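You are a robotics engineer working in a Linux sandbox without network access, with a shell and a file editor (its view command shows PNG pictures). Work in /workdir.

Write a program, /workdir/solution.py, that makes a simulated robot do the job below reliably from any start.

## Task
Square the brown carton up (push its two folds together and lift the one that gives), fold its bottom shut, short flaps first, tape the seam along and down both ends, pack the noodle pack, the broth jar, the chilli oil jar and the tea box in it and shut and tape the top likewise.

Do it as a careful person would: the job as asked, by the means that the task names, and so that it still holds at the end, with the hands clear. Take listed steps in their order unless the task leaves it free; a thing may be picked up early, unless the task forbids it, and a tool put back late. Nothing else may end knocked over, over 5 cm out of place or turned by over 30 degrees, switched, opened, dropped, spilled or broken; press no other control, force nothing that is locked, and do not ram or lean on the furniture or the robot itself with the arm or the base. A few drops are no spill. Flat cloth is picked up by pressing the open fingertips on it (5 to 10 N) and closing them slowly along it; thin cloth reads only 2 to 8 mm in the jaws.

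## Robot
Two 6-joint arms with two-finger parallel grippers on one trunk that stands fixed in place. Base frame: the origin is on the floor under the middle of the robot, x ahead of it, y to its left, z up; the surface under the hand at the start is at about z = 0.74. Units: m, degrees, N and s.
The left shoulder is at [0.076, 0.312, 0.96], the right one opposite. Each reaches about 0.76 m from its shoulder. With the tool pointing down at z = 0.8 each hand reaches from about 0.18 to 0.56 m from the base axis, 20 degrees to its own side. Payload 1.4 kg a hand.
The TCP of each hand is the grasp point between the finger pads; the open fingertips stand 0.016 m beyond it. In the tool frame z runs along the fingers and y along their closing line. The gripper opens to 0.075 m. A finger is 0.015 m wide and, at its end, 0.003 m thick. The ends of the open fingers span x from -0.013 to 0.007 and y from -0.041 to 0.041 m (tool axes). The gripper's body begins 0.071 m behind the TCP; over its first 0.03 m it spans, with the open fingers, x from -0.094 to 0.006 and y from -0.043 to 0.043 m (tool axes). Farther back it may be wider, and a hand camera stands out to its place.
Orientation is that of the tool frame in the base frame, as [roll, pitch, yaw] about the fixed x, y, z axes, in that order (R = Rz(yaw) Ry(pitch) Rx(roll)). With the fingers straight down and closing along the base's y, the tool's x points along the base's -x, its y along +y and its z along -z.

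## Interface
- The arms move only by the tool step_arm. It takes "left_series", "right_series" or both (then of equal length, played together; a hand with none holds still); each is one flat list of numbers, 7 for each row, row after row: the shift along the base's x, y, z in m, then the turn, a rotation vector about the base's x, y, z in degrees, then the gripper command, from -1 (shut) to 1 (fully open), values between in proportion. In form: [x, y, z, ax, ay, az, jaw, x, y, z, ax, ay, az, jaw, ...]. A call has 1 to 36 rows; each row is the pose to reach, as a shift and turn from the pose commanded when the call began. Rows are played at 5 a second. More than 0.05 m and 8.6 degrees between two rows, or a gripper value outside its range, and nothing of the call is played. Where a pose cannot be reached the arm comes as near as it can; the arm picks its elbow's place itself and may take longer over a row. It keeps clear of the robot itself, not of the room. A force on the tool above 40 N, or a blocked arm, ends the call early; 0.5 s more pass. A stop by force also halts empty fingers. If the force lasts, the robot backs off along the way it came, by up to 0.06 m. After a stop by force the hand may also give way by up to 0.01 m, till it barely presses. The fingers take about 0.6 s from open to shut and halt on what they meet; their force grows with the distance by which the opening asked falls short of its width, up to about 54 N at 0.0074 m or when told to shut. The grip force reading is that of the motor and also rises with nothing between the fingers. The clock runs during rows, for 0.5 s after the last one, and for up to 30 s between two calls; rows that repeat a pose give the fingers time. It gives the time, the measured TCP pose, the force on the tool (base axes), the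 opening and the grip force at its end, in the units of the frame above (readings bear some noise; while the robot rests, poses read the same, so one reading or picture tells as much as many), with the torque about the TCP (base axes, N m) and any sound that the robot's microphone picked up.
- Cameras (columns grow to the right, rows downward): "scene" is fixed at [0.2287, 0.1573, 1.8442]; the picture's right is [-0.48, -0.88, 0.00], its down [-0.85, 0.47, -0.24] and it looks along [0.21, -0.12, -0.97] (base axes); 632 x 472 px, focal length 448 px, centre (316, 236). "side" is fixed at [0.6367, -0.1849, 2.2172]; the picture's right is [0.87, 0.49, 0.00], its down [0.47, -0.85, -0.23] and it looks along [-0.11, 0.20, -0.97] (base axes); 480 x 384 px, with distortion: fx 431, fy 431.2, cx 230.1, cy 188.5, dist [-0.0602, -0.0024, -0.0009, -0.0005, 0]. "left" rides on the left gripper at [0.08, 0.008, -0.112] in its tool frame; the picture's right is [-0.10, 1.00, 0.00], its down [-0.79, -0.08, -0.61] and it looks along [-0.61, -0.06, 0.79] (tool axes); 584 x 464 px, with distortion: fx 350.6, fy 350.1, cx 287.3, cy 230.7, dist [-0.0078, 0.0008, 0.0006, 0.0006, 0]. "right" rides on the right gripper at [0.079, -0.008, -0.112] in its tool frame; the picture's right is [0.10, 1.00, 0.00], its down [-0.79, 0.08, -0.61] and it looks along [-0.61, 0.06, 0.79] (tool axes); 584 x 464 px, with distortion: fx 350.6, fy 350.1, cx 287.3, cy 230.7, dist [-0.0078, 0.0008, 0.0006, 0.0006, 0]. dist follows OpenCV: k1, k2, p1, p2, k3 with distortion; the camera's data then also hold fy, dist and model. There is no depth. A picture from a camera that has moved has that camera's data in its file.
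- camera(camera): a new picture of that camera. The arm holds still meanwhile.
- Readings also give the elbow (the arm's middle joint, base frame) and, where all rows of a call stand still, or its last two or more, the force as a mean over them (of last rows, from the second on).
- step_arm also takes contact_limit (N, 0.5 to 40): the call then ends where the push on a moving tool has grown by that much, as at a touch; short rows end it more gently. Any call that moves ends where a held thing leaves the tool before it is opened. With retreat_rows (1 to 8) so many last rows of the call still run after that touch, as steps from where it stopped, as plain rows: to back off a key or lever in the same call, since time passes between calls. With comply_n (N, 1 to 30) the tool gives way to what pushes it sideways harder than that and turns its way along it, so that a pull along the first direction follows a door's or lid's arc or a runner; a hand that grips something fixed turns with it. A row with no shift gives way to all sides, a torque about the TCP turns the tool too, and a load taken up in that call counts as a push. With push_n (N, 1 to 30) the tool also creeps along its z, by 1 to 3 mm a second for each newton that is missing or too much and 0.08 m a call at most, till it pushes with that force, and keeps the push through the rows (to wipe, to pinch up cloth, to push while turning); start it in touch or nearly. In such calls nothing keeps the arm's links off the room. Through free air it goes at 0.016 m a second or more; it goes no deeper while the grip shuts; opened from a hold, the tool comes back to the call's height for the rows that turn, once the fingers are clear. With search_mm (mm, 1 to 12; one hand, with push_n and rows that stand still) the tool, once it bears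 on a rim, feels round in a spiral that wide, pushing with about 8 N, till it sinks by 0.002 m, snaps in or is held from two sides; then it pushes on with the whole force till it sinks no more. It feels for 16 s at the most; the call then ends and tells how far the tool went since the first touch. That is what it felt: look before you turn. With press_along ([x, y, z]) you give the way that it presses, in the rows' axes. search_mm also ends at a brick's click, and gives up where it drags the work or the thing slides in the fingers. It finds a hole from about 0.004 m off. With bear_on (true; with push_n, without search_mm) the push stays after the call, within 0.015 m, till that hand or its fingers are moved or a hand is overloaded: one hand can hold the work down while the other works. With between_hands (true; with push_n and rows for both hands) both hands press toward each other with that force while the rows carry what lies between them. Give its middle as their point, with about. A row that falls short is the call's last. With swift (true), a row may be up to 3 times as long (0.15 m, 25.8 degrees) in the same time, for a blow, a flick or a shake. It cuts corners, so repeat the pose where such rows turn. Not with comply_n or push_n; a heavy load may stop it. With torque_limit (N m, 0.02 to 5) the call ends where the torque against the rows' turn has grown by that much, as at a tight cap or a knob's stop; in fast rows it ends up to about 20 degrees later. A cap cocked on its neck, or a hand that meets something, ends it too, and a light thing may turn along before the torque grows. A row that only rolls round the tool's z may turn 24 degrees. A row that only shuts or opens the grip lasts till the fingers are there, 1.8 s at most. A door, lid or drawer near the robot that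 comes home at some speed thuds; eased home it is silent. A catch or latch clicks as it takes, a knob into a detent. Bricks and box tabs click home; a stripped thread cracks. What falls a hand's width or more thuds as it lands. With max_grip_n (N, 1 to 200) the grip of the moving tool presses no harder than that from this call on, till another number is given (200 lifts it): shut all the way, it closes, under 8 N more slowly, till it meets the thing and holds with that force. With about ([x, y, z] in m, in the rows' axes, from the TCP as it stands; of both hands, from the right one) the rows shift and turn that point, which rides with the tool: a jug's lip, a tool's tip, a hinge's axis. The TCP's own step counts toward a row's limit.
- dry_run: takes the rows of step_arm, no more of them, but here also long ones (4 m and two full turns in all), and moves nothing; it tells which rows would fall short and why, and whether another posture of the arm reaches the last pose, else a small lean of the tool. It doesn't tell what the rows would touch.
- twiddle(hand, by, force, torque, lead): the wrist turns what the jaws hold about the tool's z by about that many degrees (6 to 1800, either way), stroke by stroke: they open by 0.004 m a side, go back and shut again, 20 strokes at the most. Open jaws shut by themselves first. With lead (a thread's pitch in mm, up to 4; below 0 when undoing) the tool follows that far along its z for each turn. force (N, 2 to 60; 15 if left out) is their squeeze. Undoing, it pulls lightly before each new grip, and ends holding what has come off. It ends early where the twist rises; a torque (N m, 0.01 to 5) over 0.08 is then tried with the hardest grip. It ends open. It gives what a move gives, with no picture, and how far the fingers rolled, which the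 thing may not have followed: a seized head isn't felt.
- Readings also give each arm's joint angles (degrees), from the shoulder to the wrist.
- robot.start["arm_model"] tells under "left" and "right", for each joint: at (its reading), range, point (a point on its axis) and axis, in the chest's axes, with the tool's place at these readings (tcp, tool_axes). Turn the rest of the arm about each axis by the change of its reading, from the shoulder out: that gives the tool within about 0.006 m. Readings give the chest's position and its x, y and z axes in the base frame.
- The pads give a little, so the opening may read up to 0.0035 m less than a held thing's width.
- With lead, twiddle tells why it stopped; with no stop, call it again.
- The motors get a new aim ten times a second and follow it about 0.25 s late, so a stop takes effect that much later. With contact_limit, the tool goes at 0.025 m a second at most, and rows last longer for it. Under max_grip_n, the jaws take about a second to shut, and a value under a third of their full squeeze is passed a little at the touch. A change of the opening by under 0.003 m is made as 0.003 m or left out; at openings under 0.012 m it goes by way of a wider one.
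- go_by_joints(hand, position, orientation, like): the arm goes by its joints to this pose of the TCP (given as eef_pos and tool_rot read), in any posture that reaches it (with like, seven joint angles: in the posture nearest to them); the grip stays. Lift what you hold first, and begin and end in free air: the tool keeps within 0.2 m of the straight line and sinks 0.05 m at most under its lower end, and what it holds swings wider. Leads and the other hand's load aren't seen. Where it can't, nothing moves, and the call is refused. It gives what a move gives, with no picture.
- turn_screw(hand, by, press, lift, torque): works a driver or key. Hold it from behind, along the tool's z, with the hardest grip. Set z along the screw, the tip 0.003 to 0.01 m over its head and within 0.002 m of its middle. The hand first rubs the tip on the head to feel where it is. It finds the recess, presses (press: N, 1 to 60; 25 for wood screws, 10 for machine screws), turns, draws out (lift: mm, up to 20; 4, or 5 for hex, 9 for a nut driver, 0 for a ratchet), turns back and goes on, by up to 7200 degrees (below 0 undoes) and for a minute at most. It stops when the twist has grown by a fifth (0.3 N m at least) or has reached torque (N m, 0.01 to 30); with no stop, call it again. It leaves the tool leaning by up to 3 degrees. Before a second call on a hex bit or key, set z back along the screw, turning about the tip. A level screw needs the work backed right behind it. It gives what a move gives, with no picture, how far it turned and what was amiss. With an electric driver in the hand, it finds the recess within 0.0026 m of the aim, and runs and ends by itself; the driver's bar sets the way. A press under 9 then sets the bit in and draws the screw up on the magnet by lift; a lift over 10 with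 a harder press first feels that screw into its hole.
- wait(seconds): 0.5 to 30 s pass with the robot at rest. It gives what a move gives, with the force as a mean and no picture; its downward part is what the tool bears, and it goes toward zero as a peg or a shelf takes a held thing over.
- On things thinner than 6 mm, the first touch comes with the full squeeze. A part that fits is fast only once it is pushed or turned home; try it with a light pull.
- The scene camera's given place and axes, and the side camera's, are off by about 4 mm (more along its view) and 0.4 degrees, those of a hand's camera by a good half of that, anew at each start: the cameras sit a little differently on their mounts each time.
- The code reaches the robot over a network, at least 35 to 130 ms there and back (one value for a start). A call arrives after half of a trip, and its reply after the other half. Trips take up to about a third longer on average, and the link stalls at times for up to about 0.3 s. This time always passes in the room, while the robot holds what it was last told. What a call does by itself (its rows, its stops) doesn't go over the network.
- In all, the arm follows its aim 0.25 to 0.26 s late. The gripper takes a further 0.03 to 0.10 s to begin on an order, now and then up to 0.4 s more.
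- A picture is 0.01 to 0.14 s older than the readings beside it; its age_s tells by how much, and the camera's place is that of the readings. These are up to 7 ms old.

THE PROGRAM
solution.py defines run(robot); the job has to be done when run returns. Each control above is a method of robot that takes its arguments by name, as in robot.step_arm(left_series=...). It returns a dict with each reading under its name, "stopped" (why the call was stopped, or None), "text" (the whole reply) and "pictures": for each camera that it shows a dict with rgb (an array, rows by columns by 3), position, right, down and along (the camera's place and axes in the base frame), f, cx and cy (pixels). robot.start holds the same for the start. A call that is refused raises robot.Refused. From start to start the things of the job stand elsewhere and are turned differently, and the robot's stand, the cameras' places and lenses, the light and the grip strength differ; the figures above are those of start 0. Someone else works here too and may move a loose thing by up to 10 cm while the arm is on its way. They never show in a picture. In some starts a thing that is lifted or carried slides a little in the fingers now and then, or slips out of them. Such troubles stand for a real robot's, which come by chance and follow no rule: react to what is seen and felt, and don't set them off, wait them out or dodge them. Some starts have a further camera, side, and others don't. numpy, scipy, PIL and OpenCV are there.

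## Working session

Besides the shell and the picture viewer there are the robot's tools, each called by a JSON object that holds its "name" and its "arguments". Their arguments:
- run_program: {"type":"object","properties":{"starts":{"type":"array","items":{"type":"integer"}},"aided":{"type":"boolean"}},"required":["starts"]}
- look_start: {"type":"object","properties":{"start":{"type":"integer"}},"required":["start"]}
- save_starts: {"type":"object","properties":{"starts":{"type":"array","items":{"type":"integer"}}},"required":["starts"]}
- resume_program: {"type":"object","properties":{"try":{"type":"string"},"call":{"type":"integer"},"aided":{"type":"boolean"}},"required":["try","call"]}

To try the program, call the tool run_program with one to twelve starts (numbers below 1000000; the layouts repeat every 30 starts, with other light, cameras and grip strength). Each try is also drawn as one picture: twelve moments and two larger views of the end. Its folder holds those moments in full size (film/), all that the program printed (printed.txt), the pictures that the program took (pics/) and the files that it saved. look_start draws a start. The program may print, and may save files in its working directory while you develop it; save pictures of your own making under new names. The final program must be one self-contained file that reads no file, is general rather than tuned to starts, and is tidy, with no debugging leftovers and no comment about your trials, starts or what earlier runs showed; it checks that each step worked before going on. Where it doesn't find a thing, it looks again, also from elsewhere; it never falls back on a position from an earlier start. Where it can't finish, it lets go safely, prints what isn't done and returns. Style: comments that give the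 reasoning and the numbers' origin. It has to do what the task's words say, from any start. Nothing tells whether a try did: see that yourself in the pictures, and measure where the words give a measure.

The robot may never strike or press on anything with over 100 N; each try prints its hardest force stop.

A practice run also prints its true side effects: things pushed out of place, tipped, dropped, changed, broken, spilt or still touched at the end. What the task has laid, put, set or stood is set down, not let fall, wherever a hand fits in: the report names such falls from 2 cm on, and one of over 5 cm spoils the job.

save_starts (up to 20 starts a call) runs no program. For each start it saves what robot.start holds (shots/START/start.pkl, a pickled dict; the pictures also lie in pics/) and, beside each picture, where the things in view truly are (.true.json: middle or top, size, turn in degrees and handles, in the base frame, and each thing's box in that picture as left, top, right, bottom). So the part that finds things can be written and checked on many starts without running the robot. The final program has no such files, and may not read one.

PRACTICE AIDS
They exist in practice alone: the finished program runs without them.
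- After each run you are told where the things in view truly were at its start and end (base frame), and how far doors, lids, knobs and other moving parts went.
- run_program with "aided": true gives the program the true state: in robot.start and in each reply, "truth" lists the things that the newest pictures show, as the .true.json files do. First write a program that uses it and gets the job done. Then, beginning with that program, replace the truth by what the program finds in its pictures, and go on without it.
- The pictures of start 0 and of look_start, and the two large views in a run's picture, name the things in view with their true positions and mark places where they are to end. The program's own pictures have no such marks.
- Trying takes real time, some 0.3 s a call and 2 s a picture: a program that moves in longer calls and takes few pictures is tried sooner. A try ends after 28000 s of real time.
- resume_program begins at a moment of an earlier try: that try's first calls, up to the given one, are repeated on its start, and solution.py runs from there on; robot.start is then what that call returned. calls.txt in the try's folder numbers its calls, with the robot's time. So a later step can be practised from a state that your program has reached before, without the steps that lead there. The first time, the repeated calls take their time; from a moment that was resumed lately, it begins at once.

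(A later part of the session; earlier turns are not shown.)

```bash
cd /workdir && cat src/c_shapes.py src/d_vision.py
```

```text
# ---------------------------------------------------------------- shapes

TABLE = 0.74
CORNERS = np.array(list(itertools.product((-0.5, 0.5), repeat=3)))


def slab(centre, a, b, c):
    """The corners of a box with edges a, b and c."""
    return centre + CORNERS @ np.array([a, b, c])


def block(x, y, z):
    """The corners of a box between pairs of coordinates."""
    return np.array(list(itertools.product(x, y, z)), float)


def drum(x, y, z, diameter):
    """The corners of an upright 16-sided prism between a pair of heights."""
    r = diameter / 2 * 1.013        # gives the polygon the circle's area
    return np.array([[x + r * cosd(a), y + r * sind(a), h] for a in np.arange(16) * 22.5 for h in z])


def placed(parts, p, R):
    return [p + part @ R.T for part in parts]


def dots(parts, step):
    """Points all over convex parts, about a step apart, for clearances."""
    found = {}
    for part in parts:
        pairs = np.array(list(itertools.combinations(part, 2)))
        count = int(np.linalg.norm(pairs[:, 1] - pairs[:, 0], axis=1).max() / step) + 2
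        for t in np.linspace(0, 1, count)[1:-1]:
            for p in pairs[:, 0] + t * (pairs[:, 1] - pairs[:, 0]):
                found.setdefault(tuple(np.round(p / step)), p)
    return np.vstack([*parts, *found.values()])


def gripper(width):
    """The hand's convex parts in the tool's axes: the fingers' four, its body, motor and camera.

    Tips and body are as the robot's description gives them; the fingers' taper, the motor and
    the camera's stalk are as the pictures show them.
    """
    parts = []
    for s in (-1, 1):
        def cut(z, back, thick):
            return block((back, 0.007), (s * width / 2, s * (width / 2 + thick)), (z,))
        middle = cut(-0.022, -0.045, 0.015)
        parts += [np.vstack([cut(0.016, -0.013, 0.003), middle]),
                  np.vstack([middle, cut(-0.055, -0.094, 0.034), cut(-0.068, -0.094, 0.034)])]
    return parts + [block((-0.094, 0.006), (-0.043, 0.043), (-0.09, -0.06)),
                    block((-0.074, -0.014), (-0.03, 0.03), (-0.19, -0.09)),
                    block((-0.02, 0.08), (-0.012, 0.012), (-0.134, -0.118)),
                    block((0.07, 0.108), (-0.022, 0.022), (-0.14, -0.104))]


def limbs(side, q):
    """Balls (centres and radii) that cover the arm from the shoulder to the wrist."""
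    points, axes, _, R = links(side, q)
    _, shoulder, elbow, wrist, centre, _ = points
    fore = unit(wrist - elbow)
    rise = elbow + 0.06 * fore + 0.045 * cross(fore, axes[2])       # the forearm is cranked
    chain = [(shoulder, elbow, 6, 0.05), (elbow, rise, 2, 0.05), (rise, wrist, 7, 0.04),
             (wrist, centre, 2, 0.045), (centre - 0.05 * axes[4], centre + 0.05 * axes[4], 3, 0.04)]
    centres = np.vstack([np.linspace(a, b, n) for a, b, n, _ in chain])
    return centres, np.concatenate([np.full(n, r) for _, _, n, r in chain])


# ---------------------------------------------------------------- the things

# Colours against the grey table, as log(red/green), log(green/blue) and log brightness.
COLOUR = dict(table=(0, 0, -0.15), card=(0.24, 0.32, -0.3), cream=(0.12, 0.16, 0.2),
              gold=(0.2, 0.85, -0.2), brown=(0.45, 0.55, -0.9), red=(1.0, 0.1, -0.8),
              black=(0, 0, -1.5), green=(-0.3, 0.24, -0.7), orange=(0.43, 0.62, -0.3),
              glare=(0, 0, 0.6))
# Gloss pales a colour and shade deepens it; these shades go by the same names.
SHADES = list(COLOUR.items()) + [('green', (-0.12, 0.08, 0.1)), ('orange', (0.35, 0.5, 0)),
                                 ('red', (0.6, 0.05, -0.2))]


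class Thing:
    """A rigid thing of convex parts. Its state is its place on the table (mm) and its heading."""

    def __init__(self, name, shape, size, period, weight):
        self.name, self.size, self.period, self.weight = name, vec(*size), period, weight
        self.shape = [part for part, _ in shape]        # about the middle of the thing
        self.colours = [colour for _, colour in shape]
        self.rest = np.eye(3)                           # which side is up
        self.state = None
        self.spread = vec(40, 40, 20 * bool(period))    # what a fit may change of the state
        self.dots = dots(self.shape, 0.025) if shape else None
        self.grip = None                                # its pose in the hand that holds it

    @property
    def height(self):
        return abs(self.rest[2]) @ self.size

    def pose(self, state=None):
        x, y, yaw = (self.state if state is None else state)[:3]
        return vec(x / 1000, y / 1000, TABLE + self.height / 2), Rz(yaw) @ self.rest

    def parts(self, state=None):
        return placed(self.shape, *self.pose(state))

    @property
    def centre(self):
        return self.pose()[0]

    @property
    def yaw(self):
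        return self.state[2]

    def put(self, p, yaw):
        self.state = np.r_[1000 * p[:2], yaw, self.state[3:] if self.state is not None else []]


def packet(name, size, colour, period, weight):
    return Thing(name, [(CORNERS * size, colour)], size, period, weight)


def jar(name, diameter, height, glass, lid, weight):
    neck = height / 2 - 0.014
    shape = [(drum(0, 0, (0.003 - height / 2, neck - 0.003), diameter), glass),   # its foot is clear
             (drum(0, 0, (neck, height / 2), diameter * 0.89), lid)]
    return Thing(name, shape, (diameter, diameter, height), 0, weight)


def tape_gun():
    """The gun as it lies on its side plate: x toward its nose, the roller on the -y side."""
    shape = [(drum(0.038, 0.009, (-0.024, 0.024), 0.107), 'orange'),
             (drum(0.038, 0.009, (0.024, 0.026), 0.075), 'red'),
             (block((-0.153, -0.033), (-0.0284, -0.0064), (-0.018, 0.018)), 'red'),
             (drum(0.141, -0.05, (-0.026, 0.026), 0.022), None),
             (block((0.07, 0.145), (-0.055, 0.0), (-0.029, 0.024)), None),
             (block((-0.055, 0.145), (-0.05, 0.03), (-0.029, -0.026)), None)]
    return Thing('tape gun', shape, (0.307, 0.125, 0.058), 360, 4.3)


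LONG, SHORT, FLAP, CARD = 0.22, 0.14, 0.07, 0.004
HINGE = (0.0455, 0.0415)            # of a long and a short flap, from the middle of the walls
HALF = (0.072, 0.112)               # of a long and a short wall, from the middle of the carton
SHEAR, BOTTOM, TOP = 3, 4, 8        # where the carton's state has its walls' angle and its flaps
# The tube's axis points from its bottom to its top; lying, that is its frame's y.
POSTURE = {'lying': np.eye(3), 'bottom up': Rx(-90), 'upright': Rx(90)}


class Carton(Thing):
    """Four walls with a flap at each end, going round long, short, long, short.

    After place and heading its state holds the angle between the walls (0 is flat, 90 square)
    and the flaps' angles (0 is in line with the wall, 90 shut). Its place is the tube's middle.
    """

    def __init__(self):
        super().__init__('carton', [], (LONG, SHORT, 0), 360, 0.8)
        self.colours = ['card'] * 12
        self.posture = 'lying'
        self.state = np.r_[450, 0, -90, 2, np.zeros(8)]
        self.spread = np.r_[40, 40, 20, np.zeros(9)]

    def local(self, state):
        up = vec(cosd(state[SHEAR]), 0, sind(state[SHEAR]))
        inward = vec(-up[2], 0, up[0])
        walls = [(-SHORT / 2 * up - CARD / 2 * Z, X, Z), (LONG / 2 * X - CARD / 2 * inward, up, inward),
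                 (SHORT / 2 * up + CARD / 2 * Z, X, -Z), (-LONG / 2 * X + CARD / 2 * inward, up, -inward)]
        parts = []
        for i, (middle, along, inside) in enumerate(walls):
            length, hinge = (LONG, SHORT)[i % 2], HINGE[i % 2]
            parts.append(slab(middle, length * along, 2 * hinge * Y, CARD * inside))
            for end, angle in ((-Y, state[BOTTOM + i]), (Y, state[TOP + i])):
                out = end * cosd(angle) + inside * sind(angle)
                parts.append(slab(middle + hinge * end + FLAP / 2 * out, (length - 0.006) * along,
                                  FLAP * out, CARD * cross(along, out)))
        return np.array(parts)

    def pose(self, state=None):
        state = self.state if state is None else state
        R = Rz(state[2]) @ POSTURE[self.posture]
        return vec(state[0] / 1000, state[1] / 1000, TABLE - (self.local(state) @ R[2]).min()), R

    def parts(self, state=None):
        state = self.state if state is None else state
        parts = self.local(state) @ (Rz(state[2]) @ POSTURE[self.posture]).T
        return list(parts + vec(state[0] / 1000, state[1] / 1000, TABLE - parts[..., 2].min()))

    @property
    def height(self):
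        return 2 * (self.centre[2] - TABLE)


# ---------------------------------------------------------------- seeing

FIXED_SPREAD = vec(5, 5, 8, 0.4, 0.4, 0.4)      # a fixed camera's error, in mm and degrees
NAMES = list(COLOUR)


def frame_of(picture):
    axes = np.column_stack([picture['right'], picture['down'], picture['along']])
    u, _, v = np.linalg.svd(axes)
    return np.array(picture['position'], float), u @ v


class Camera:
    """A camera with its lens, its colour cast and the error of its given place."""

    def __init__(self, name, picture, hand):
        self.name, self.hand, self.white = name, hand, None
        self.size = picture['rgb'].shape[1::-1]
        self.focal = vec(picture['f'], picture.get('fy', picture['f']))
        self.middle = vec(picture['cx'], picture['cy'])
        self.dist = picture.get('dist', np.zeros(5))
        self.place, self.axes = frame_of(picture)
        if hand:
            p, R = hand.read
            self.place, self.axes = R.T @ (self.place - p), R.T @ self.axes
        self.error = hand.error if hand else np.zeros(6)
        self.spread = ARM_SPREAD if hand else FIXED_SPREAD

    def pose(self, q, error=None):
        """The camera's true place and axes; q are the joint angles of the arm that it rides on."""
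        error = self.error if error is None else error
        if not self.hand:
            return self.place + error[:3] / 1000, turn(error[3:]) @ self.axes
        p, R = true_pose(self.hand.side, q, error, self.hand.load)
        return p + R @ (self.place + error[12:15] / 1000), R @ turn(error[15:18]) @ self.axes

    def joints(self, picture):
        """The joint angles at which a hand camera's picture was taken."""
        place, axes = frame_of(picture)
        R = axes @ self.axes.T
        return ik(self.hand.side, place - R @ self.place, R)


class View:
    """What a camera sees from where it is, or would see: without a picture it has no colours."""

    def __init__(self, camera, arms, q=None):
        self.camera, self.colour, self.names = camera, None, None
        self.q = camera.hand.measured if camera.hand and q is None else q
        self.eye, self.axes = camera.pose(self.q)
        self.robot = np.zeros(camera.size[::-1], np.uint8)
        for hand in arms:
            own = hand is camera.hand
            q = self.q if own else hand.measured
            p, R = hand.pose(q)
            parts = gripper(hand.width)[:6 if own else None]
            if hand.held:
                parts += placed(hand.held.shape, *hand.held.grip)
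            # An arm not yet calibrated is up to 2 cm from where it is thought to be.
            margin = 0.002 if own else 0.006 if hand.error.any() else 0.02
            self.paint(self.robot, placed(parts, p, R), margin)
            for centre, radius in zip(*limbs(hand.side, q + hand.error[:6])):
                depth = (centre - self.eye) @ self.axes[:, 2]
                if depth > max(0.06, 0.55 * norm(centre - self.eye)):
                    size = camera.focal[0] * (radius + margin) * norm(centre - self.eye) / depth ** 2
                    cv2.circle(self.robot, tuple(self.pixels(centre).astype(int).tolist()), int(size), 1, -1)
        self.hidden = self.robot

    def pixels(self, points, pose=None):
        eye, axes = pose or (self.eye, self.axes)
        d = (points - eye) @ axes
        depth = np.maximum(d[..., 2], 0.02)
        x, y = d[..., 0] / depth, d[..., 1] / depth
        k1, k2, p1, p2, k3 = self.camera.dist
        r = np.minimum(x * x + y * y, 2)
        gain = 1 + r * (k1 + r * (k2 + r * k3))
        bent = np.stack([x * gain + 2 * p1 * x * y + p2 * (r + 2 * x * x),
                         y * gain + p1 * (r + 2 * y * y) + 2 * p2 * x * y], -1)
        return np.clip(bent * self.camera.focal + self.camera.middle, -9999, 9999)

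    def inside(self, pixels, border=0):
        return ((pixels >= border) & (pixels <= np.array(self.camera.size) - 1 - border)).all(-1)

    def shows(self, point):
        at = self.pixels(point)
        ahead = (point - self.eye) @ self.axes[:, 2] > 0.1
        return bool(ahead and self.inside(at, 3) and not self.robot[int(at[1]), int(at[0])])

    def worth(self, thing, state=None):
        """Grows with the share of a thing's outline that is in view, and with its nearness."""
        return self.outline(thing, state)[2] * np.sqrt(self.scale(thing.pose(state)[0]))

    def scale(self, point):
        """Pixels for each m at a point."""
        return self.camera.focal[0] / max(0.05, (point - self.eye) @ self.axes[:, 2])

    def paint(self, mask, parts, margin):
        for part in parts:
            part = part[(part - self.eye) @ self.axes[:, 2] > 0.03]
            if len(part) > 2:
                hull = cv2.convexHull(self.pixels(part).astype(np.int32))
                cv2.fillConvexPoly(mask, hull, 1)
                cv2.polylines(mask, [hull], True, 1, max(1, int(2 * margin * self.scale(part.mean(0)))))

    def hide(self, parts):
        """Leave out, besides the robot, where other things are: they hide or mimic an outline."""
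        self.hidden = self.robot.copy()
        self.paint(self.hidden, parts, 0.004)

    def develop(self, rgb):
        """Turn the picture into colours against the table, and name each pixel's colour."""
        logs = np.log(cv2.GaussianBlur(rgb.astype(np.float32), (0, 0), 0.7) + 2)
        colour = np.dstack([logs[..., 0] - logs[..., 1], logs[..., 1] - logs[..., 2], logs.mean(2)])
        white = self.camera.white
        if white is None:
            at = self.pixels(block(np.linspace(0.26, 0.7, 60), np.linspace(-0.5, 0.5, 130), (TABLE,)))
            columns, rows = at[self.inside(at)].astype(int).T
            table = colour[rows, columns][self.hidden[rows, columns] == 0]
            if len(table) < 300:
                table = colour.reshape(-1, 3)
            else:
                # The table is the bluer part of what is there, for card is brown.
                table = table[table[:, 0] + table[:, 1] <= np.percentile(table[:, 0] + table[:, 1], 30) + 0.12]
                self.camera.white = np.median(table, 0)
            white = np.median(table, 0)
        self.colour = (colour - white).astype(np.float32)
        # Shade changes brightness far more than hue, so brightness counts a third.
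        shades = np.float32([shade for _, shade in SHADES])
        weighted = shades * np.float32([1, 1, 0.09])
        nearest = (self.colour @ weighted.T - (shades * weighted).sum(1) / 2).argmax(2)
        self.names = np.uint8([NAMES.index(name) for name, _ in SHADES])[nearest]
        return self

    def outline(self, thing, state=None):
        """Points of the thing's outline in view, as (corner, corner, share between, normal, part)."""
        parts = thing.parts(state)
        filled = np.zeros(2 * np.array(self.robot.shape), np.uint8)
        rows, first, step = [], 0, max(2.5, 0.005 * self.scale(parts[0].mean(0)))
        for k, part in enumerate(parts):
            at = self.pixels(part)
            hull = cv2.convexHull(at.astype(np.float32), returnPoints=False)[:, 0]
            cv2.fillConvexPoly(filled, np.round(at[hull] * 32 + 8).astype(np.int32), 1, shift=4)
            left = step / 2
            for i, j in zip(hull, np.roll(hull, -1)) if thing.colours[k] else ():
                d = at[j] - at[i]
                length = min(norm(d), 1000) + 1e-9
                rows += [(first + i, first + j, t / length, d[1] / length, -d[0] / length, k)
                         for t in np.arange(left, length, step)]
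                left = (left - length) % step
            first += len(part)
        rows = np.array(rows).reshape(-1, 6)
        at = self.pixels(self.points(rows, np.vstack(parts)))
        outer = np.ones(len(rows), bool)
        for distance in (1.2, 4):
            near = np.clip(np.round((at + distance * rows[:, 3:5]) * 2 + 0.5).astype(int), 0,
                           np.array(filled.shape[::-1]) - 1)
            outer &= filled[near[:, 1], near[:, 0]] == 0
        inside = self.inside(at, 5)
        total = (outer | ~inside).sum()
        rows, at = rows[outer & inside], at[outer & inside]
        free = self.hidden[at[:, 1].astype(int), at[:, 0].astype(int)] == 0
        return rows[free], at[free], free.sum() / max(total, 1)

    @staticmethod
    def points(rows, corners):
        share = rows[:, 2:3]
        return corners[rows[:, 0].astype(int)] * (1 - share) + corners[rows[:, 1].astype(int)] * share

    def match(self, thing, state, reach):
        """Outline points with the edges, where the thing's colour ends, within reach (m) of them."""
        rows, at, _ = self.outline(thing, state)
        if not len(rows):
            return rows, at, 0
        reach = int(np.clip(reach * self.scale(thing.pose(state)[0]), 3, 40))
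        along = np.arange(-reach - 4, reach + 4.1, 0.5)
        line = (at[:, None] + along[None, :, None] * rows[:, None, 3:5]).astype(np.float32)
        colour = cv2.remap(self.colour, line[..., 0], line[..., 1], cv2.INTER_LINEAR,
                           borderMode=cv2.BORDER_REPLICATE)
        hidden = np.cumsum(cv2.remap(self.hidden, line[..., 0], line[..., 1], cv2.INTER_NEAREST,
                                     borderValue=1), 1)
        hue = np.array([COLOUR[thing.colours[int(k)]][:2] for k in rows[:, 5]])[:, None]
        strength = (hue ** 2).sum(2)
        own = np.where(strength > 0, (colour[..., :2] * hue).sum(2) / np.maximum(strength, 1e-6),
                       -0.3 - 1.1 * colour[..., 2])         # black has no hue, only darkness
        total = np.cumsum(np.clip(own, 0, 1), 1)
        k = np.arange(8, len(along) - 8)
        inner, outer = (total[:, k - 2] - total[:, k - 8]) / 6, (total[:, k + 8] - total[:, k + 2]) / 6
        sharpness = (2 * total[:, k] - total[:, k - 4] - total[:, k + 4]) / 4
        edge = (inner - outer > 0.25) & (outer < 0.36 * inner) & (hidden[:, k + 8] == hidden[:, k - 8])
        best = np.where(edge, sharpness - 0.3 * abs(along[k]) / reach, -9).argmax(1)
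        n = np.arange(len(rows))
        # The mean over the step tells where it is, to a fraction of a pixel.
        mean = (total[n, k[best] + 4] - total[n, k[best] - 4]) / 8
        share = np.clip((mean - outer[n, best]) / np.maximum((inner - outer)[n, best], 0.1), 0, 1)
        found = at + (along[k[best]] + 0.25 + 4 * (share - 0.5))[:, None] * rows[:, 3:5]
        clear = hidden[:, len(along) // 2 + 8] == hidden[:, len(along) // 2 - 8]
        return rows[edge[n, best]], found[edge[n, best]], (clear | edge[n, best]).sum()

    def laid(self, grid, height):
        """The pixels' colour names on a level plane, and where that plane can be seen."""
        points = np.dstack([grid, np.full(grid.shape[:2], height)])
        at = self.pixels(points).astype(np.float32)
        names, hidden = (cv2.remap(m, at[..., 0], at[..., 1], cv2.INTER_NEAREST, borderValue=1)
                         for m in (self.names, self.hidden))
        return names, np.float32((hidden == 0) & ((points - self.eye) @ self.axes[:, 2] > 0.05))

    def misses(self, match, corners, pose=None):
        """Pixels from matched outline points to their edges."""
        rows, found, _ = match
        return ((self.pixels(self.points(rows, corners), pose) - found) * rows[:, 3:5]).sum(1)


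CELL = 0.004
WORKSPACE = ((0.2, 0.86), (-0.64, 0.64))        # what the arms can reach of the table
BARE = [NAMES.index('table'), NAMES.index('glare')]


def cells(x, y):
    return np.stack(np.meshgrid(np.arange(*x, CELL), np.arange(*y, CELL), indexing='ij'), -1)


def blobs(thing, views, count):
    """The places on the table that show a patch of the thing's colours of about its size."""
    grid = cells(*WORKSPACE)
    wanted = [NAMES.index(c) for c in thing.colours if c and c != 'black']
    own, seen = 0, 0
    for view in views:
        names, free = view.laid(grid, TABLE + thing.height / 2)
        own, seen = own + np.isin(names, wanted) * free, seen + free
    share, size = np.float32(own / np.maximum(seen, 1)), thing.size[0] / 4 / CELL
    patch = cv2.GaussianBlur(share, (0, 0), size) - cv2.GaussianBlur(share, (0, 0), 2.5 * size)
    for _ in range(count):
        k = np.unravel_index(patch.argmax(), patch.shape)
        if patch[k] < 0.02:
            return
        yield grid[k]
        patch[np.linalg.norm(grid - grid[k], axis=2) < thing.size[0] / 2 + 0.02] = 0


def stencils(view, thing, state, height):
    """The thing as a view sees it, cast on a level plane: a mask for each colour, and a rim."""
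    parts = thing.parts(state)
    cast = [(p - view.eye) * (height - view.eye[2]) / np.minimum(p[:, 2:] - view.eye[2], -0.02) for p in parts]
    cast = [(view.eye[:2] + c[:, :2] - state[:2] / 1000) / CELL for c in cast]
    half = min(int(max(abs(c).max() for c in cast)) + 6, 110)
    painted = np.zeros((2 * half + 1,) * 2, np.uint8)
    for k in np.argsort([p[:, 2].max() for p in parts]):
        hull = cv2.convexHull(np.round((cast[k][:, ::-1] + half) * 16).astype(np.int32))
        colour = thing.colours[k]
        cv2.fillConvexPoly(painted, hull, NAMES.index(colour) if colour else 99, shift=4)
    whole = np.uint8(painted > 0)
    rim = cv2.dilate(whole, np.ones((11, 11))) - cv2.dilate(whole, np.ones((5, 5)))
    return {int(n): np.float32(painted == n) for n in np.unique(painted) if 0 < n < 99}, np.float32(rim)


def search(thing, views, state, within, yaws):
    """How well (up to 1) the thing's colours match at best near a state, and the state there.

    Each view is laid on the level plane through the thing's middle, where a shift of the thing is
    a shift of its image. Its colours count for it inside its outline, and around it all but the
    bare table counts against it.
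    """
    centre, _ = thing.pose(state)
    span = within + thing.size[0] + 0.03
    grid = cells(*[(c - span, c + span) for c in centre[:2]])
    near = np.linalg.norm(grid - centre[:2], axis=2) <= within
    maps = [view.laid(grid, centre[2]) for view in views]

    def summed(image, mask):
        return cv2.filter2D(np.float32(image), -1, mask, borderType=cv2.BORDER_CONSTANT)
    best = (-1.0, state)
    for yaw in yaws:
        trial = np.r_[state[:2], yaw, state[3:]]
        score, seen = 0, 0
        for view, (names, free) in zip(views, maps):
            masks, rim = stencils(view, thing, trial, centre[2])
            area = sum(m.sum() for m in masks.values()) + 1e-6
            for n, mask in masks.items():
                worth = np.where(names == n, 1, np.where(names == 0, -1, 0.3 * np.isin(names, list(masks))))
                score = score + summed(worth * free, mask) / area
                seen = seen + summed(free, mask) / area
            score = score - summed(~np.isin(names, BARE) * free, rim) / (rim.sum() + 1e-6)
        score = np.where(near, score / np.maximum(seen, 0.7), -1)
        k = np.unravel_index(score.argmax(), score.shape)
        if score[k] > best[0]:
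            best = (float(score[k]), np.r_[1000 * grid[k], trial[2:]])
    return best


def robust_fit(blocks, x, rounds=3):
    """Least squares with x held toward 0; all is in units of its spread, and outliers fade out.

    Each block is a function giving misses, with the indices of x that they depend on.
    """
    for _ in range(rounds):
        information, gradient = np.eye(len(x)), x.copy()
        for misses, used in blocks:
            r = misses(x)
            J = np.column_stack([(misses(x + 1e-3 * step) - r) / 1e-3 for step in np.eye(len(x))[used]])
            # Neighbouring outline points err alike, so four of them count as one.
            weight = 0.25 / (1 + r ** 2)
            information[np.ix_(used, used)] += J.T @ (weight[:, None] * J)
            gradient[used] += J.T @ (weight * r)
        covariance = np.linalg.inv(information)
        x = x - covariance @ gradient
    return x, covariance


class Fit:
    """A thing's state fitted to the edges in some views, and how far to trust it."""

    def __init__(self, thing, views, state, spread, reaches=(0.016, 0.008, 0.004, 0.003)):
        free = np.flatnonzero(spread)
        # What calibration leaves shifts a whole picture: 2 pixels on a hand, half of one if fixed.
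        drift = np.repeat([2.0 if v.camera.hand else 0.5 for v in views], 2)
        x = np.zeros(len(free) + len(drift))

        def changed(x):
            new = state.copy()
            new[free] += x[:len(free)] * spread[free]
            return new

        def misses(x):
            corners = np.vstack(thing.parts(changed(x)))
            shifts = (x[len(free):] * drift).reshape(-1, 2)
            return np.concatenate([v.misses(m, corners) + m[0][:, 3:5] @ s
                                   for v, m, s in zip(views, matches, shifts)]) / noise
        for reach in reaches:
            matches = [v.match(thing, changed(x), reach) for v in views]
            noise = np.concatenate([np.full(len(m[0]), max(0.7, reach * v.scale(thing.pose(state)[0]) / 5))
                                    for v, m in zip(views, matches)])
            x, covariance = robust_fit([(misses, np.arange(len(x)))], x)
        self.state, self.matches = changed(x), matches
        self.doubt = np.zeros(len(state))
        self.doubt[free] = np.sqrt(np.diag(covariance))[:len(free)] * spread[free]
        self.count = int((abs(misses(x)) < 2).sum())
        self.support = self.count / max(1, sum(m[2] for m in matches))

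    @property
    def good(self):
        """Half of the outline in view lies on edges, and that fixes the place to a few mm."""
        return self.support > 0.5 and self.count >= 15 and self.doubt[:2].max() < 4 and self.doubt[2] < 6


def calibrate(carton, views):
    """Fit the arms' and cameras' errors so that all views agree on the flat carton.

    Gives the share of the outline that fits in each view.
    """
    cameras = list({v.camera.name: v.camera for v in views}.values())
    # The unknowns: the carton's pose, the cameras' errors, and for each view the joints' play.
    spreads = [vec(20, 20, 3)] + [c.spread for c in cameras]
    spreads += [vec(1, 1, 1, 0.2, 0.2, 0.2) * (1 if v.camera.hand else 0.01) for v in views]
    slots = np.split(np.arange(sum(map(len, spreads))), np.cumsum([len(s) for s in spreads])[:-1])
    spread, first = np.concatenate(spreads), carton.state.copy()

    def unpack(x, k):
        x, view = x * spread, views[k]
        eye, axes = view.camera.pose(view.q, x[slots[1 + cameras.index(view.camera)]])
        play = x[slots[1 + len(cameras) + k]]
        return np.r_[first[:3] + x[:3], first[3:]], (eye + play[:3] / 1000, turn(play[3:]) @ axes)

    def block_of(k, noise):
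        def misses(x):
            state, pose = unpack(x, k)
            corners = placed([shape], level(state / 1000), Rz(state[2]))[0]
            return views[k].misses(matches[k], corners, pose) / noise
        return misses, np.r_[slots[0], slots[1 + cameras.index(views[k].camera)], slots[1 + len(cameras) + k]]
    shape = np.vstack(carton.parts(np.r_[0, 0, 0, first[3:]]))
    # At first each view has the carton some cm off, so it is matched where that view sees it.
    matches = []
    for view in views:
        _, state = search(carton, [view], first, 0.07, first[2] + np.arange(-8, 9, 4))
        matches.append(Fit(carton, [view], state, np.r_[30, 30, 5, np.zeros(9)], (0.02, 0.012)).matches[0])
    x = np.zeros(len(spread))
    for noise, reach in ((30, 0), (6, 0), (2, 0.008), (1, 0.004), (0.5, 0.003), (0.5, 0.003)):
        x, _ = robust_fit([block_of(k, noise) for k in range(len(views))], x, 2)
        for k, view in enumerate(views):
            carton.state, (view.eye, view.axes) = unpack(x, k)
            if reach:
                matches[k] = view.match(carton, carton.state, reach)
    for camera, slot in zip(cameras, slots[1:]):
        camera.error[:] = (x * spread)[slot]
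    return np.array([(abs(block_of(k, 1.5)[0](x)) < 1).sum() / max(1, m[2]) for k, m in enumerate(matches)])
```

```bash
cd /workdir && cat src/e_plan.py src/f_scene.py
```

```text
# ---------------------------------------------------------------- keeping clear


class Solid:
    """A convex obstacle."""

    def __init__(self, corners):
        self.planes = np.unique(np.round(ConvexHull(corners).equations, 6), axis=0)
        self.low, self.high = corners.min(0), corners.max(0)

    def gap(self, points, radii):
        return float(((points @ self.planes[:, :3].T + self.planes[:, 3]).max(1) - radii).min())


# The robot's own stand, pole and shoulders, which it refuses to come near.
STAND = [Solid(part) for part in (block((-0.3, 0.17), (-0.45, 0.45), (0.6, 0.865)), drum(-0.04, 0, (0.8, 2), 0.09),
                                  drum(0.06, 0.3, (0.8, 1.02), 0.13), drum(0.06, -0.3, (0.8, 1.02), 0.13))]
HAND_DOTS = {}


def body(hand, q, width):
    """Balls that cover the arm from the elbow on, the hand, and what it holds."""
    step = int(round(width / 0.005))
    if step not in HAND_DOTS:
        HAND_DOTS[step] = dots(gripper(step * 0.005), 0.02)
    points = HAND_DOTS[step]
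    if hand.held:
        points = np.vstack([points, placed([hand.held.dots], *hand.held.grip)[0]])
    p, R = hand.pose(q)
    centres, radii = limbs(hand.side, q + hand.error[:6])
    return np.vstack([centres[6:], p + points @ R.T]), np.r_[radii[6:], np.zeros(len(points))]


class Room:
    """What one arm has to keep clear of."""

    # From things and from the other arm; and from the table enough to pass over a packet or a
    # jar, in case someone has moved one.
    MARGIN = vec(0.02, 0.05, 0.085)

    def __init__(self, hand, parts, other, sides, back):
        # Beyond the things stands the leaflet, leaning back, and there may be walls at the sides.
        bounds = [np.vstack([block((back, 1.5), (-1, 1), (TABLE,)), block((back + 0.12, 1.5), (-1, 1), (1.04,))]),
                  block((-1, 2), (-2, sides[0]), (0, 2)), block((-1, 2), (sides[1], 2), (0, 2))]
        self.hand, self.solids = hand, STAND + [Solid(p) for p in bounds + parts]
        self.margin = self.MARGIN if not hand.held else vec(0.02, 0.05, 0.03)       # a load goes low
        self.other = None if other is None else body(other, other.q, other.width)

    def gaps(self, q, width):
        """Clearances from things, from the other arm and from the table, up to 0.1 m."""
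        points, radii = body(self.hand, q, width)
        low, high = points.min(0) - 0.1, points.max(0) + 0.1
        things = min([0.1] + [s.gap(points, radii) for s in self.solids
                              if (s.low < high).all() and (s.high > low).all()])
        arm = 0.1
        if self.other and abs(np.median(self.other[0][:, 1]) - np.median(points[:, 1])) < 0.6:
            arm = (cdist(points[::2], self.other[0][::2]) - radii[::2, None] - self.other[1][::2]).min()
        return vec(things, min(arm, 0.1), min((points[:, 2] - radii).min() - TABLE, 0.1))

    def clear(self, route, width):
        """Whether swinging through a list of joint angles keeps the margins.

        The ends may be nearer than that to something, if the route leads away from it.
        """
        legs = [np.linspace(a, b, int(stride(a, b) / 0.025) + 2)[1:] for a, b in zip(route, route[1:])]
        steps = np.vstack([route[0], *legs])
        gone = np.r_[0, np.cumsum([stride(a, b) for a, b in zip(steps, steps[1:])])]
        first, last = self.gaps(route[0], width), self.gaps(route[-1], width)
        for k in sorted(range(1, len(steps) - 1), key=lambda k: k % 4):
            need = np.minimum.reduce([self.margin, first + 0.1 * gone[k], last + 0.1 * (gone[-1] - gone[k])])
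            if (self.gaps(steps[k], width) < need - 0.004).any():
                return False
        return True

    def route(self, start, goal, width):
        """The shortest clear route by way of poses above, behind or beside its ends, or None."""
        hand = self.hand

        def ways_out(q):
            p, R = hand.pose(q)
            shifts = [0.06 * Z, 0.13 * Z, 0.22 * Z, -0.07 * R[:, 2], 0.1 * (Z - R[:, 2]),
                      0.08 * (Z + hand.sign * Y), 0.08 * (Z - X), 0.16 * Z + 0.1 * (hand.sign * Y - X)]
            found = [hand.solve(p + shift, R) for shift in shifts]
            # Where the tool cannot keep its direction, the shoulder alone lifts it.
            found += [q - vec(0, 15, 0, 0, 0, 0), q - vec(0, 25, 10, 0, 0, 0)]
            return [[]] + [[w] for w in found if slack(w) > 3]
        routes = [[start] + out + middle + into + [goal] for out in ways_out(start)
                  for middle in ([], [resting(hand)]) for into in ways_out(goal)]
        routes.sort(key=lambda r: sum(stride(a, b) + 0.03 for a, b in zip(r, r[1:])))
        return next((r[1:] for r in routes if self.clear(r, width)), None)


def stride(a, b):
    """About how far the hand goes between two sets of joint angles (each with its lever in m)."""
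    return norm(np.radians(b - a) * vec(0.4, 0.4, 0.35, 0.25, 0.18, 0.12))


def resting(hand):
    """Joint angles with the hand raised and aside, out of the cameras' way."""
    return ik(hand.side, vec(0.3, 0.39 * hand.sign, 1.03), Rz(20 * hand.sign) @ Ry(-10) @ DOWN)


def viewpoints(room, target, distances, count, rng):
    """Joint angles, clear of everything, from which the hand's camera sees a point from above."""
    hand, found = room.hand, []
    # The fingers leave the view free from 4 to 37 degrees off their own direction.
    sight = tool(vec(-sind(22), 0, cosd(22)), X)
    for _ in range(60 * count):
        ray = unit(np.r_[rng.normal(size=2) * 0.6, -1])
        R = tool(ray, rng.normal(size=3)) @ sight.T
        q = hand.solve(target - rng.uniform(*distances) * ray - R @ vec(0.08, 0, -0.112), R)
        if ray[2] < -0.6 and slack(q) > 8 and (room.gaps(q, hand.width) >= Room.MARGIN + 0.01).all():
            found.append(q)
            if len(found) == count:
                break
    return found


# ---------------------------------------------------------------- the scene


class Scene:
    """The things on the table, the cameras that find them, and the arms' ways between them."""

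    def __init__(self, robot):
        self.rig = Rig(robot)
        self.hands = self.left, self.right = self.rig.hands
        self.cameras = {name: Camera(name, picture, getattr(self.rig, name, None))
                        for name, picture in robot.start['pictures'].items()}
        self.fixed = [c for c in self.cameras.values() if not c.hand]
        self.carton, self.gun = Carton(), tape_gun()
        self.goods = [packet('noodle pack', (0.115, 0.05, 0.042), 'cream', 180, 0.8),
                      jar('broth jar', 0.052, 0.066, 'brown', 'gold', 1.2),
                      jar('chilli oil jar', 0.044, 0.058, 'red', 'black', 0.9),
                      packet('tea box', (0.048, 0.048, 0.06), 'green', 90, 0.5)]
        self.known = []             # the things whose place is known
        self.sides = [-0.55, 0.55]  # no wall is nearer than the robot's stand needs
        self.rng = np.random.default_rng(0)

    def parts(self, *but):
        return [p for t in self.known if t not in but and t.grip is None for p in t.parts()]

    def other(self, hand):
        return self.right if hand is self.left else self.left

    def room(self, hand, *but, alone=False, back=0.66):
        return Room(hand, self.parts(*but), None if alone else self.other(hand), self.sides, back)

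    def note(self, thing, state):
        """Take in where a thing was found. The table reaches on beyond it."""
        thing.state = state
        self.known += [] if thing in self.known else [thing]
        y = np.vstack(thing.parts())[:, 1]
        self.sides = [min(self.sides[0], y.min() - 0.07), max(self.sides[1], y.max() + 0.07)]

    # ---- travelling

    def travel(self, goals, jaw=None, but=(), **options):
        """Swing hands through free air to joint angles, together if they keep to their sides."""
        def stops(hand, route):
            widths = [] if jaw is None else [To(jaw=jaw, time=0.2)]
            # The arm cuts corners, so it halts at each.
            return widths + [s for q in route for s in (To(q=q, speed=0.22, spin=60), To(q=q, time=0.2))]

        def plan(hand, alone=False):
            width = max(hand.width, 0 if jaw is None else (jaw + 1) * 0.0375)
            return self.room(hand, *but, alone=alone, **options).route(hand.q, goals[hand], width)

        def inmost(hand, route):
            swept = [q for a, b in zip([hand.q] + route, route) for q in np.linspace(a, b, 5)]
            return min((hand.sign * p[:, 1] - r).min() for p, r in (body(hand, q, hand.width) for q in swept))
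        for _ in range(2 * len(goals)):
            routes = {h: plan(h, True) for h in goals} if len(goals) == 2 else {}
            if not routes or None in routes.values() or sum(inmost(h, r) for h, r in routes.items()) < 0.05:
                routes = next(({h: r} for h, r in ((h, plan(h)) for h in goals) if r), None)
            if not routes:
                raise Stuck(f'there is no clear way for the {next(iter(goals)).side} arm')
            starts = {h: h.q for h in routes}
            done = self.rig.go({h: stops(h, r) for h, r in routes.items()})
            if any(h.held and not h.holds for h in routes):
                raise Slipped
            if done:
                goals = {h: q for h, q in goals.items() if h not in routes}
            elif self.rig.reading['stopped']:
                self.rig.go({h: [To(q=h.q + (q - h.q) * min(1, 0.04 / (stride(q, h.q) + 1e-6)))] for h, q in starts.items()})
                break
            if not goals:
                return
        raise Stuck('something is in the way of an arm')

    def reach(self, poses, **options):
        """Bring hands' working points to poses through free air."""
        self.travel({h: h.joints(*pose) for h, pose in poses.items()}, **options)
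        self.rig.settle(*poses)

    def rest(self, *hands, **options):
        self.travel({h: resting(h) for h in hands or self.hands}, **options)

    # ---- looking

    def shoot(self, camera, thing=None):
        picture = self.rig.robot.camera(camera=camera.name)['pictures'][camera.name]
        view = View(camera, self.hands, camera.joints(picture) if camera.hand else None)
        view.hide(self.parts())
        view.develop(picture['rgb'])
        view.hide(self.parts(thing))
        return view

    def glance(self, thing, count=2):
        """Pictures from the cameras that should show the most of a thing's outline."""
        shares = {}
        for camera in self.cameras.values():
            view = View(camera, self.hands)
            view.hide(self.parts(thing))
            shares[camera] = view.worth(thing)
        best = sorted(shares, key=shares.get, reverse=True)[:count]
        return [self.shoot(c, thing) for c in best if c is best[0] or shares[c] > 0.3 * shares[best[0]]]

    def peek(self, hand, target, thing, distances):
        """A picture of a place from a hand's camera that is brought there, or None."""
        options = viewpoints(self.room(hand), target, distances, 12, self.rng)
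        for q in sorted(options, key=lambda q: stride(q, hand.q))[:4]:
            try:
                self.travel({hand: q})
            except Stuck:
                continue
            return self.shoot(self.cameras[hand.side], thing)
        return None

    def follow(self, thing, views, spread):
        """The best fit at a thing's last place or within the 10 cm that someone may move it."""
        fit = Fit(thing, views, thing.state, spread)
        if fit.good and fit.support > 0.8:
            return fit
        yaws = thing.yaw + np.arange(-45, 46, 7.5) if thing.period else [0]
        score, state = search(thing, views, thing.state, 0.13, yaws)
        moved = Fit(thing, views, state, spread)
        return moved if score > 0.2 and moved.good and (moved.count > fit.count or not fit.good) else fit

    def discover(self, thing, views):
        """The best fit of a thing anywhere on the table, or None."""
        best, merit = None, 0.15
        for view in views:
            view.hide(self.parts(thing))
        for place in blobs(thing, views, 5):
            state = np.r_[1000 * place, 0 if thing.state is None else thing.state[2:]]
            centre = thing.pose(state)[0]
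            near = sorted((v for v in views if v.shows(centre)), key=lambda v: -v.worth(thing, state))[:3]
            if not near:
                continue
            _, state = search(thing, near, state, 0.02 + 0.4 * thing.size[0], np.arange(0, thing.period or 1, 15))
            score, state = search(thing, near, state, 0.03, state[2] + np.arange(-10, 11, 5) * bool(thing.period))
            if score > merit:
                fit = Fit(thing, near, state, thing.spread)
                if fit.good and score * fit.support > merit:
                    best, merit = fit, score * fit.support
        return best

    def locate(self, thing, spread=None, free=()):
        """See where a thing is now; if need be, the free hands go and look. Gives the fit."""
        spread = thing.spread if spread is None else spread
        views = self.glance(thing)
        for attempt in range(4):
            fit = self.follow(thing, views, spread)
            if fit.good:
                thing.state = fit.state
                return fit
            if not free:
                break
            hand = sorted(free, key=lambda h: -h.sign * thing.centre[1])[attempt // 2 % len(free)]
            view = self.peek(hand, thing.centre, thing, (0.26 + thing.size[0] / 2, 0.45))
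            views = ([view] if view else []) + [self.shoot(c, thing) for c in self.fixed[:1]]
        raise Lost(f'the {thing.name} is not to be seen')

    def find(self, things, views, free):
        """Look for things all over the table: in given views, then with the free hands' cameras."""
        places = [vec(x, y, TABLE) for x, y in ((0.5, -0.38), (0.5, 0.33), (0.48, 0), (0.68, -0.2),
                                                (0.68, 0.2), (0.33, -0.3), (0.33, 0.3), (0.55, -0.5))]
        self.known = [t for t in self.known if t not in things]
        while True:
            for thing in things:
                fit = thing not in self.known and self.discover(thing, views)
                if fit:
                    self.note(thing, fit.state)
            missing = [t.name for t in things if t not in self.known]
            if not missing:
                return
            if not places:
                raise Stuck('not found: ' + ', '.join(missing))
            place = min(places, key=lambda p: sum(v.shows(p) for v in views))
            places = [p for p in places if p is not place]
            view = self.peek(max(free, key=lambda h: h.sign * place[1]), place, None, (0.35, 0.5))
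            views = views + [self.shoot(c) for c in self.fixed[:1]] + ([view] if view else [])

    def survey(self):
        """Find the flat carton, calibrate arms and cameras on it, then find the other things."""
        carton = self.carton
        self.rest(jaw=1)
        for _ in range(3):
            views = [self.shoot(c) for c in self.fixed]
            self.find([carton], views, self.hands)
            self.orient(views)
            for thing in [self.gun] + self.goods:       # known things are left out of its outline
                fit = thing not in self.known and self.discover(thing, views)
                if fit:
                    self.note(thing, fit.state)
            for view in views:
                view.hide(self.parts(carton))
            before = Fit(carton, views, carton.state, carton.spread)
            for hand in self.hands:
                views += self.circle(hand)
            after = self.follow(carton, [self.shoot(c, carton) for c in self.fixed], carton.spread)
            if before.good and norm(after.state[:3] - before.state[:3]) > 4:
                continue                                # someone moved it meanwhile
            shares = calibrate(carton, views)
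            if np.median(shares) > 0.6:
                self.orient(views)
                self.find([self.gun] + self.goods, views + [self.shoot(c) for c in self.fixed], self.hands)
                return
        raise Stuck('the cameras do not agree on where the carton is')

    def circle(self, hand, count=8):
        """Pictures of the carton from arm postures that differ as much as they can."""
        options = np.array(viewpoints(self.room(hand), self.carton.centre, (0.3, 0.5), 150, self.rng))
        chosen, views = [hand.q], []
        for _ in range(count):
            apart = cdist(options / options.std(0), np.array(chosen) / options.std(0)).min(1)
            chosen.append(options[apart.argmax()])
        chosen = chosen[1:]
        while chosen:
            q = chosen.pop(int(np.argmin([stride(q, hand.q) for q in chosen])))
            try:
                self.travel({hand: q})
            except Stuck:
                continue
            views.append(self.shoot(self.cameras[hand.side], self.carton))
        self.rest(hand)
        return views

    def orient(self, views):
        """The flat carton's outline fits either way round; the dark slots between its flaps tell."""
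        def darkness(state):
            p, R = self.carton.pose(state)
            # The upper layer is a short wall and then a long one; its slots lie between them.
            slots = block(((SHORT - LONG) / 2,), np.r_[-0.105:-0.05:12j, 0.05:0.105:12j], (CARD,))
            depths = []
            for view in views:
                at = view.pixels(p + (slots[:, None] + np.linspace(-0.016, 0.016, 17)[:, None] * X) @ R.T)
                columns, rows = np.moveaxis(np.round(at[view.inside(at).all(1)]).astype(int), -1, 0)
                light = view.colour[rows, columns, 2][(view.hidden[rows, columns] == 0).all(1)]
                depths += list(np.median(light, 1) - light.min(1))
            return np.mean(depths) if depths else 0
        self.carton.state = max((self.carton.state + np.r_[0, 0, a, np.zeros(9)] for a in (0, 180)), key=darkness)
        self.carton.state[2] = wrap(self.carton.yaw + 90) - 90
```

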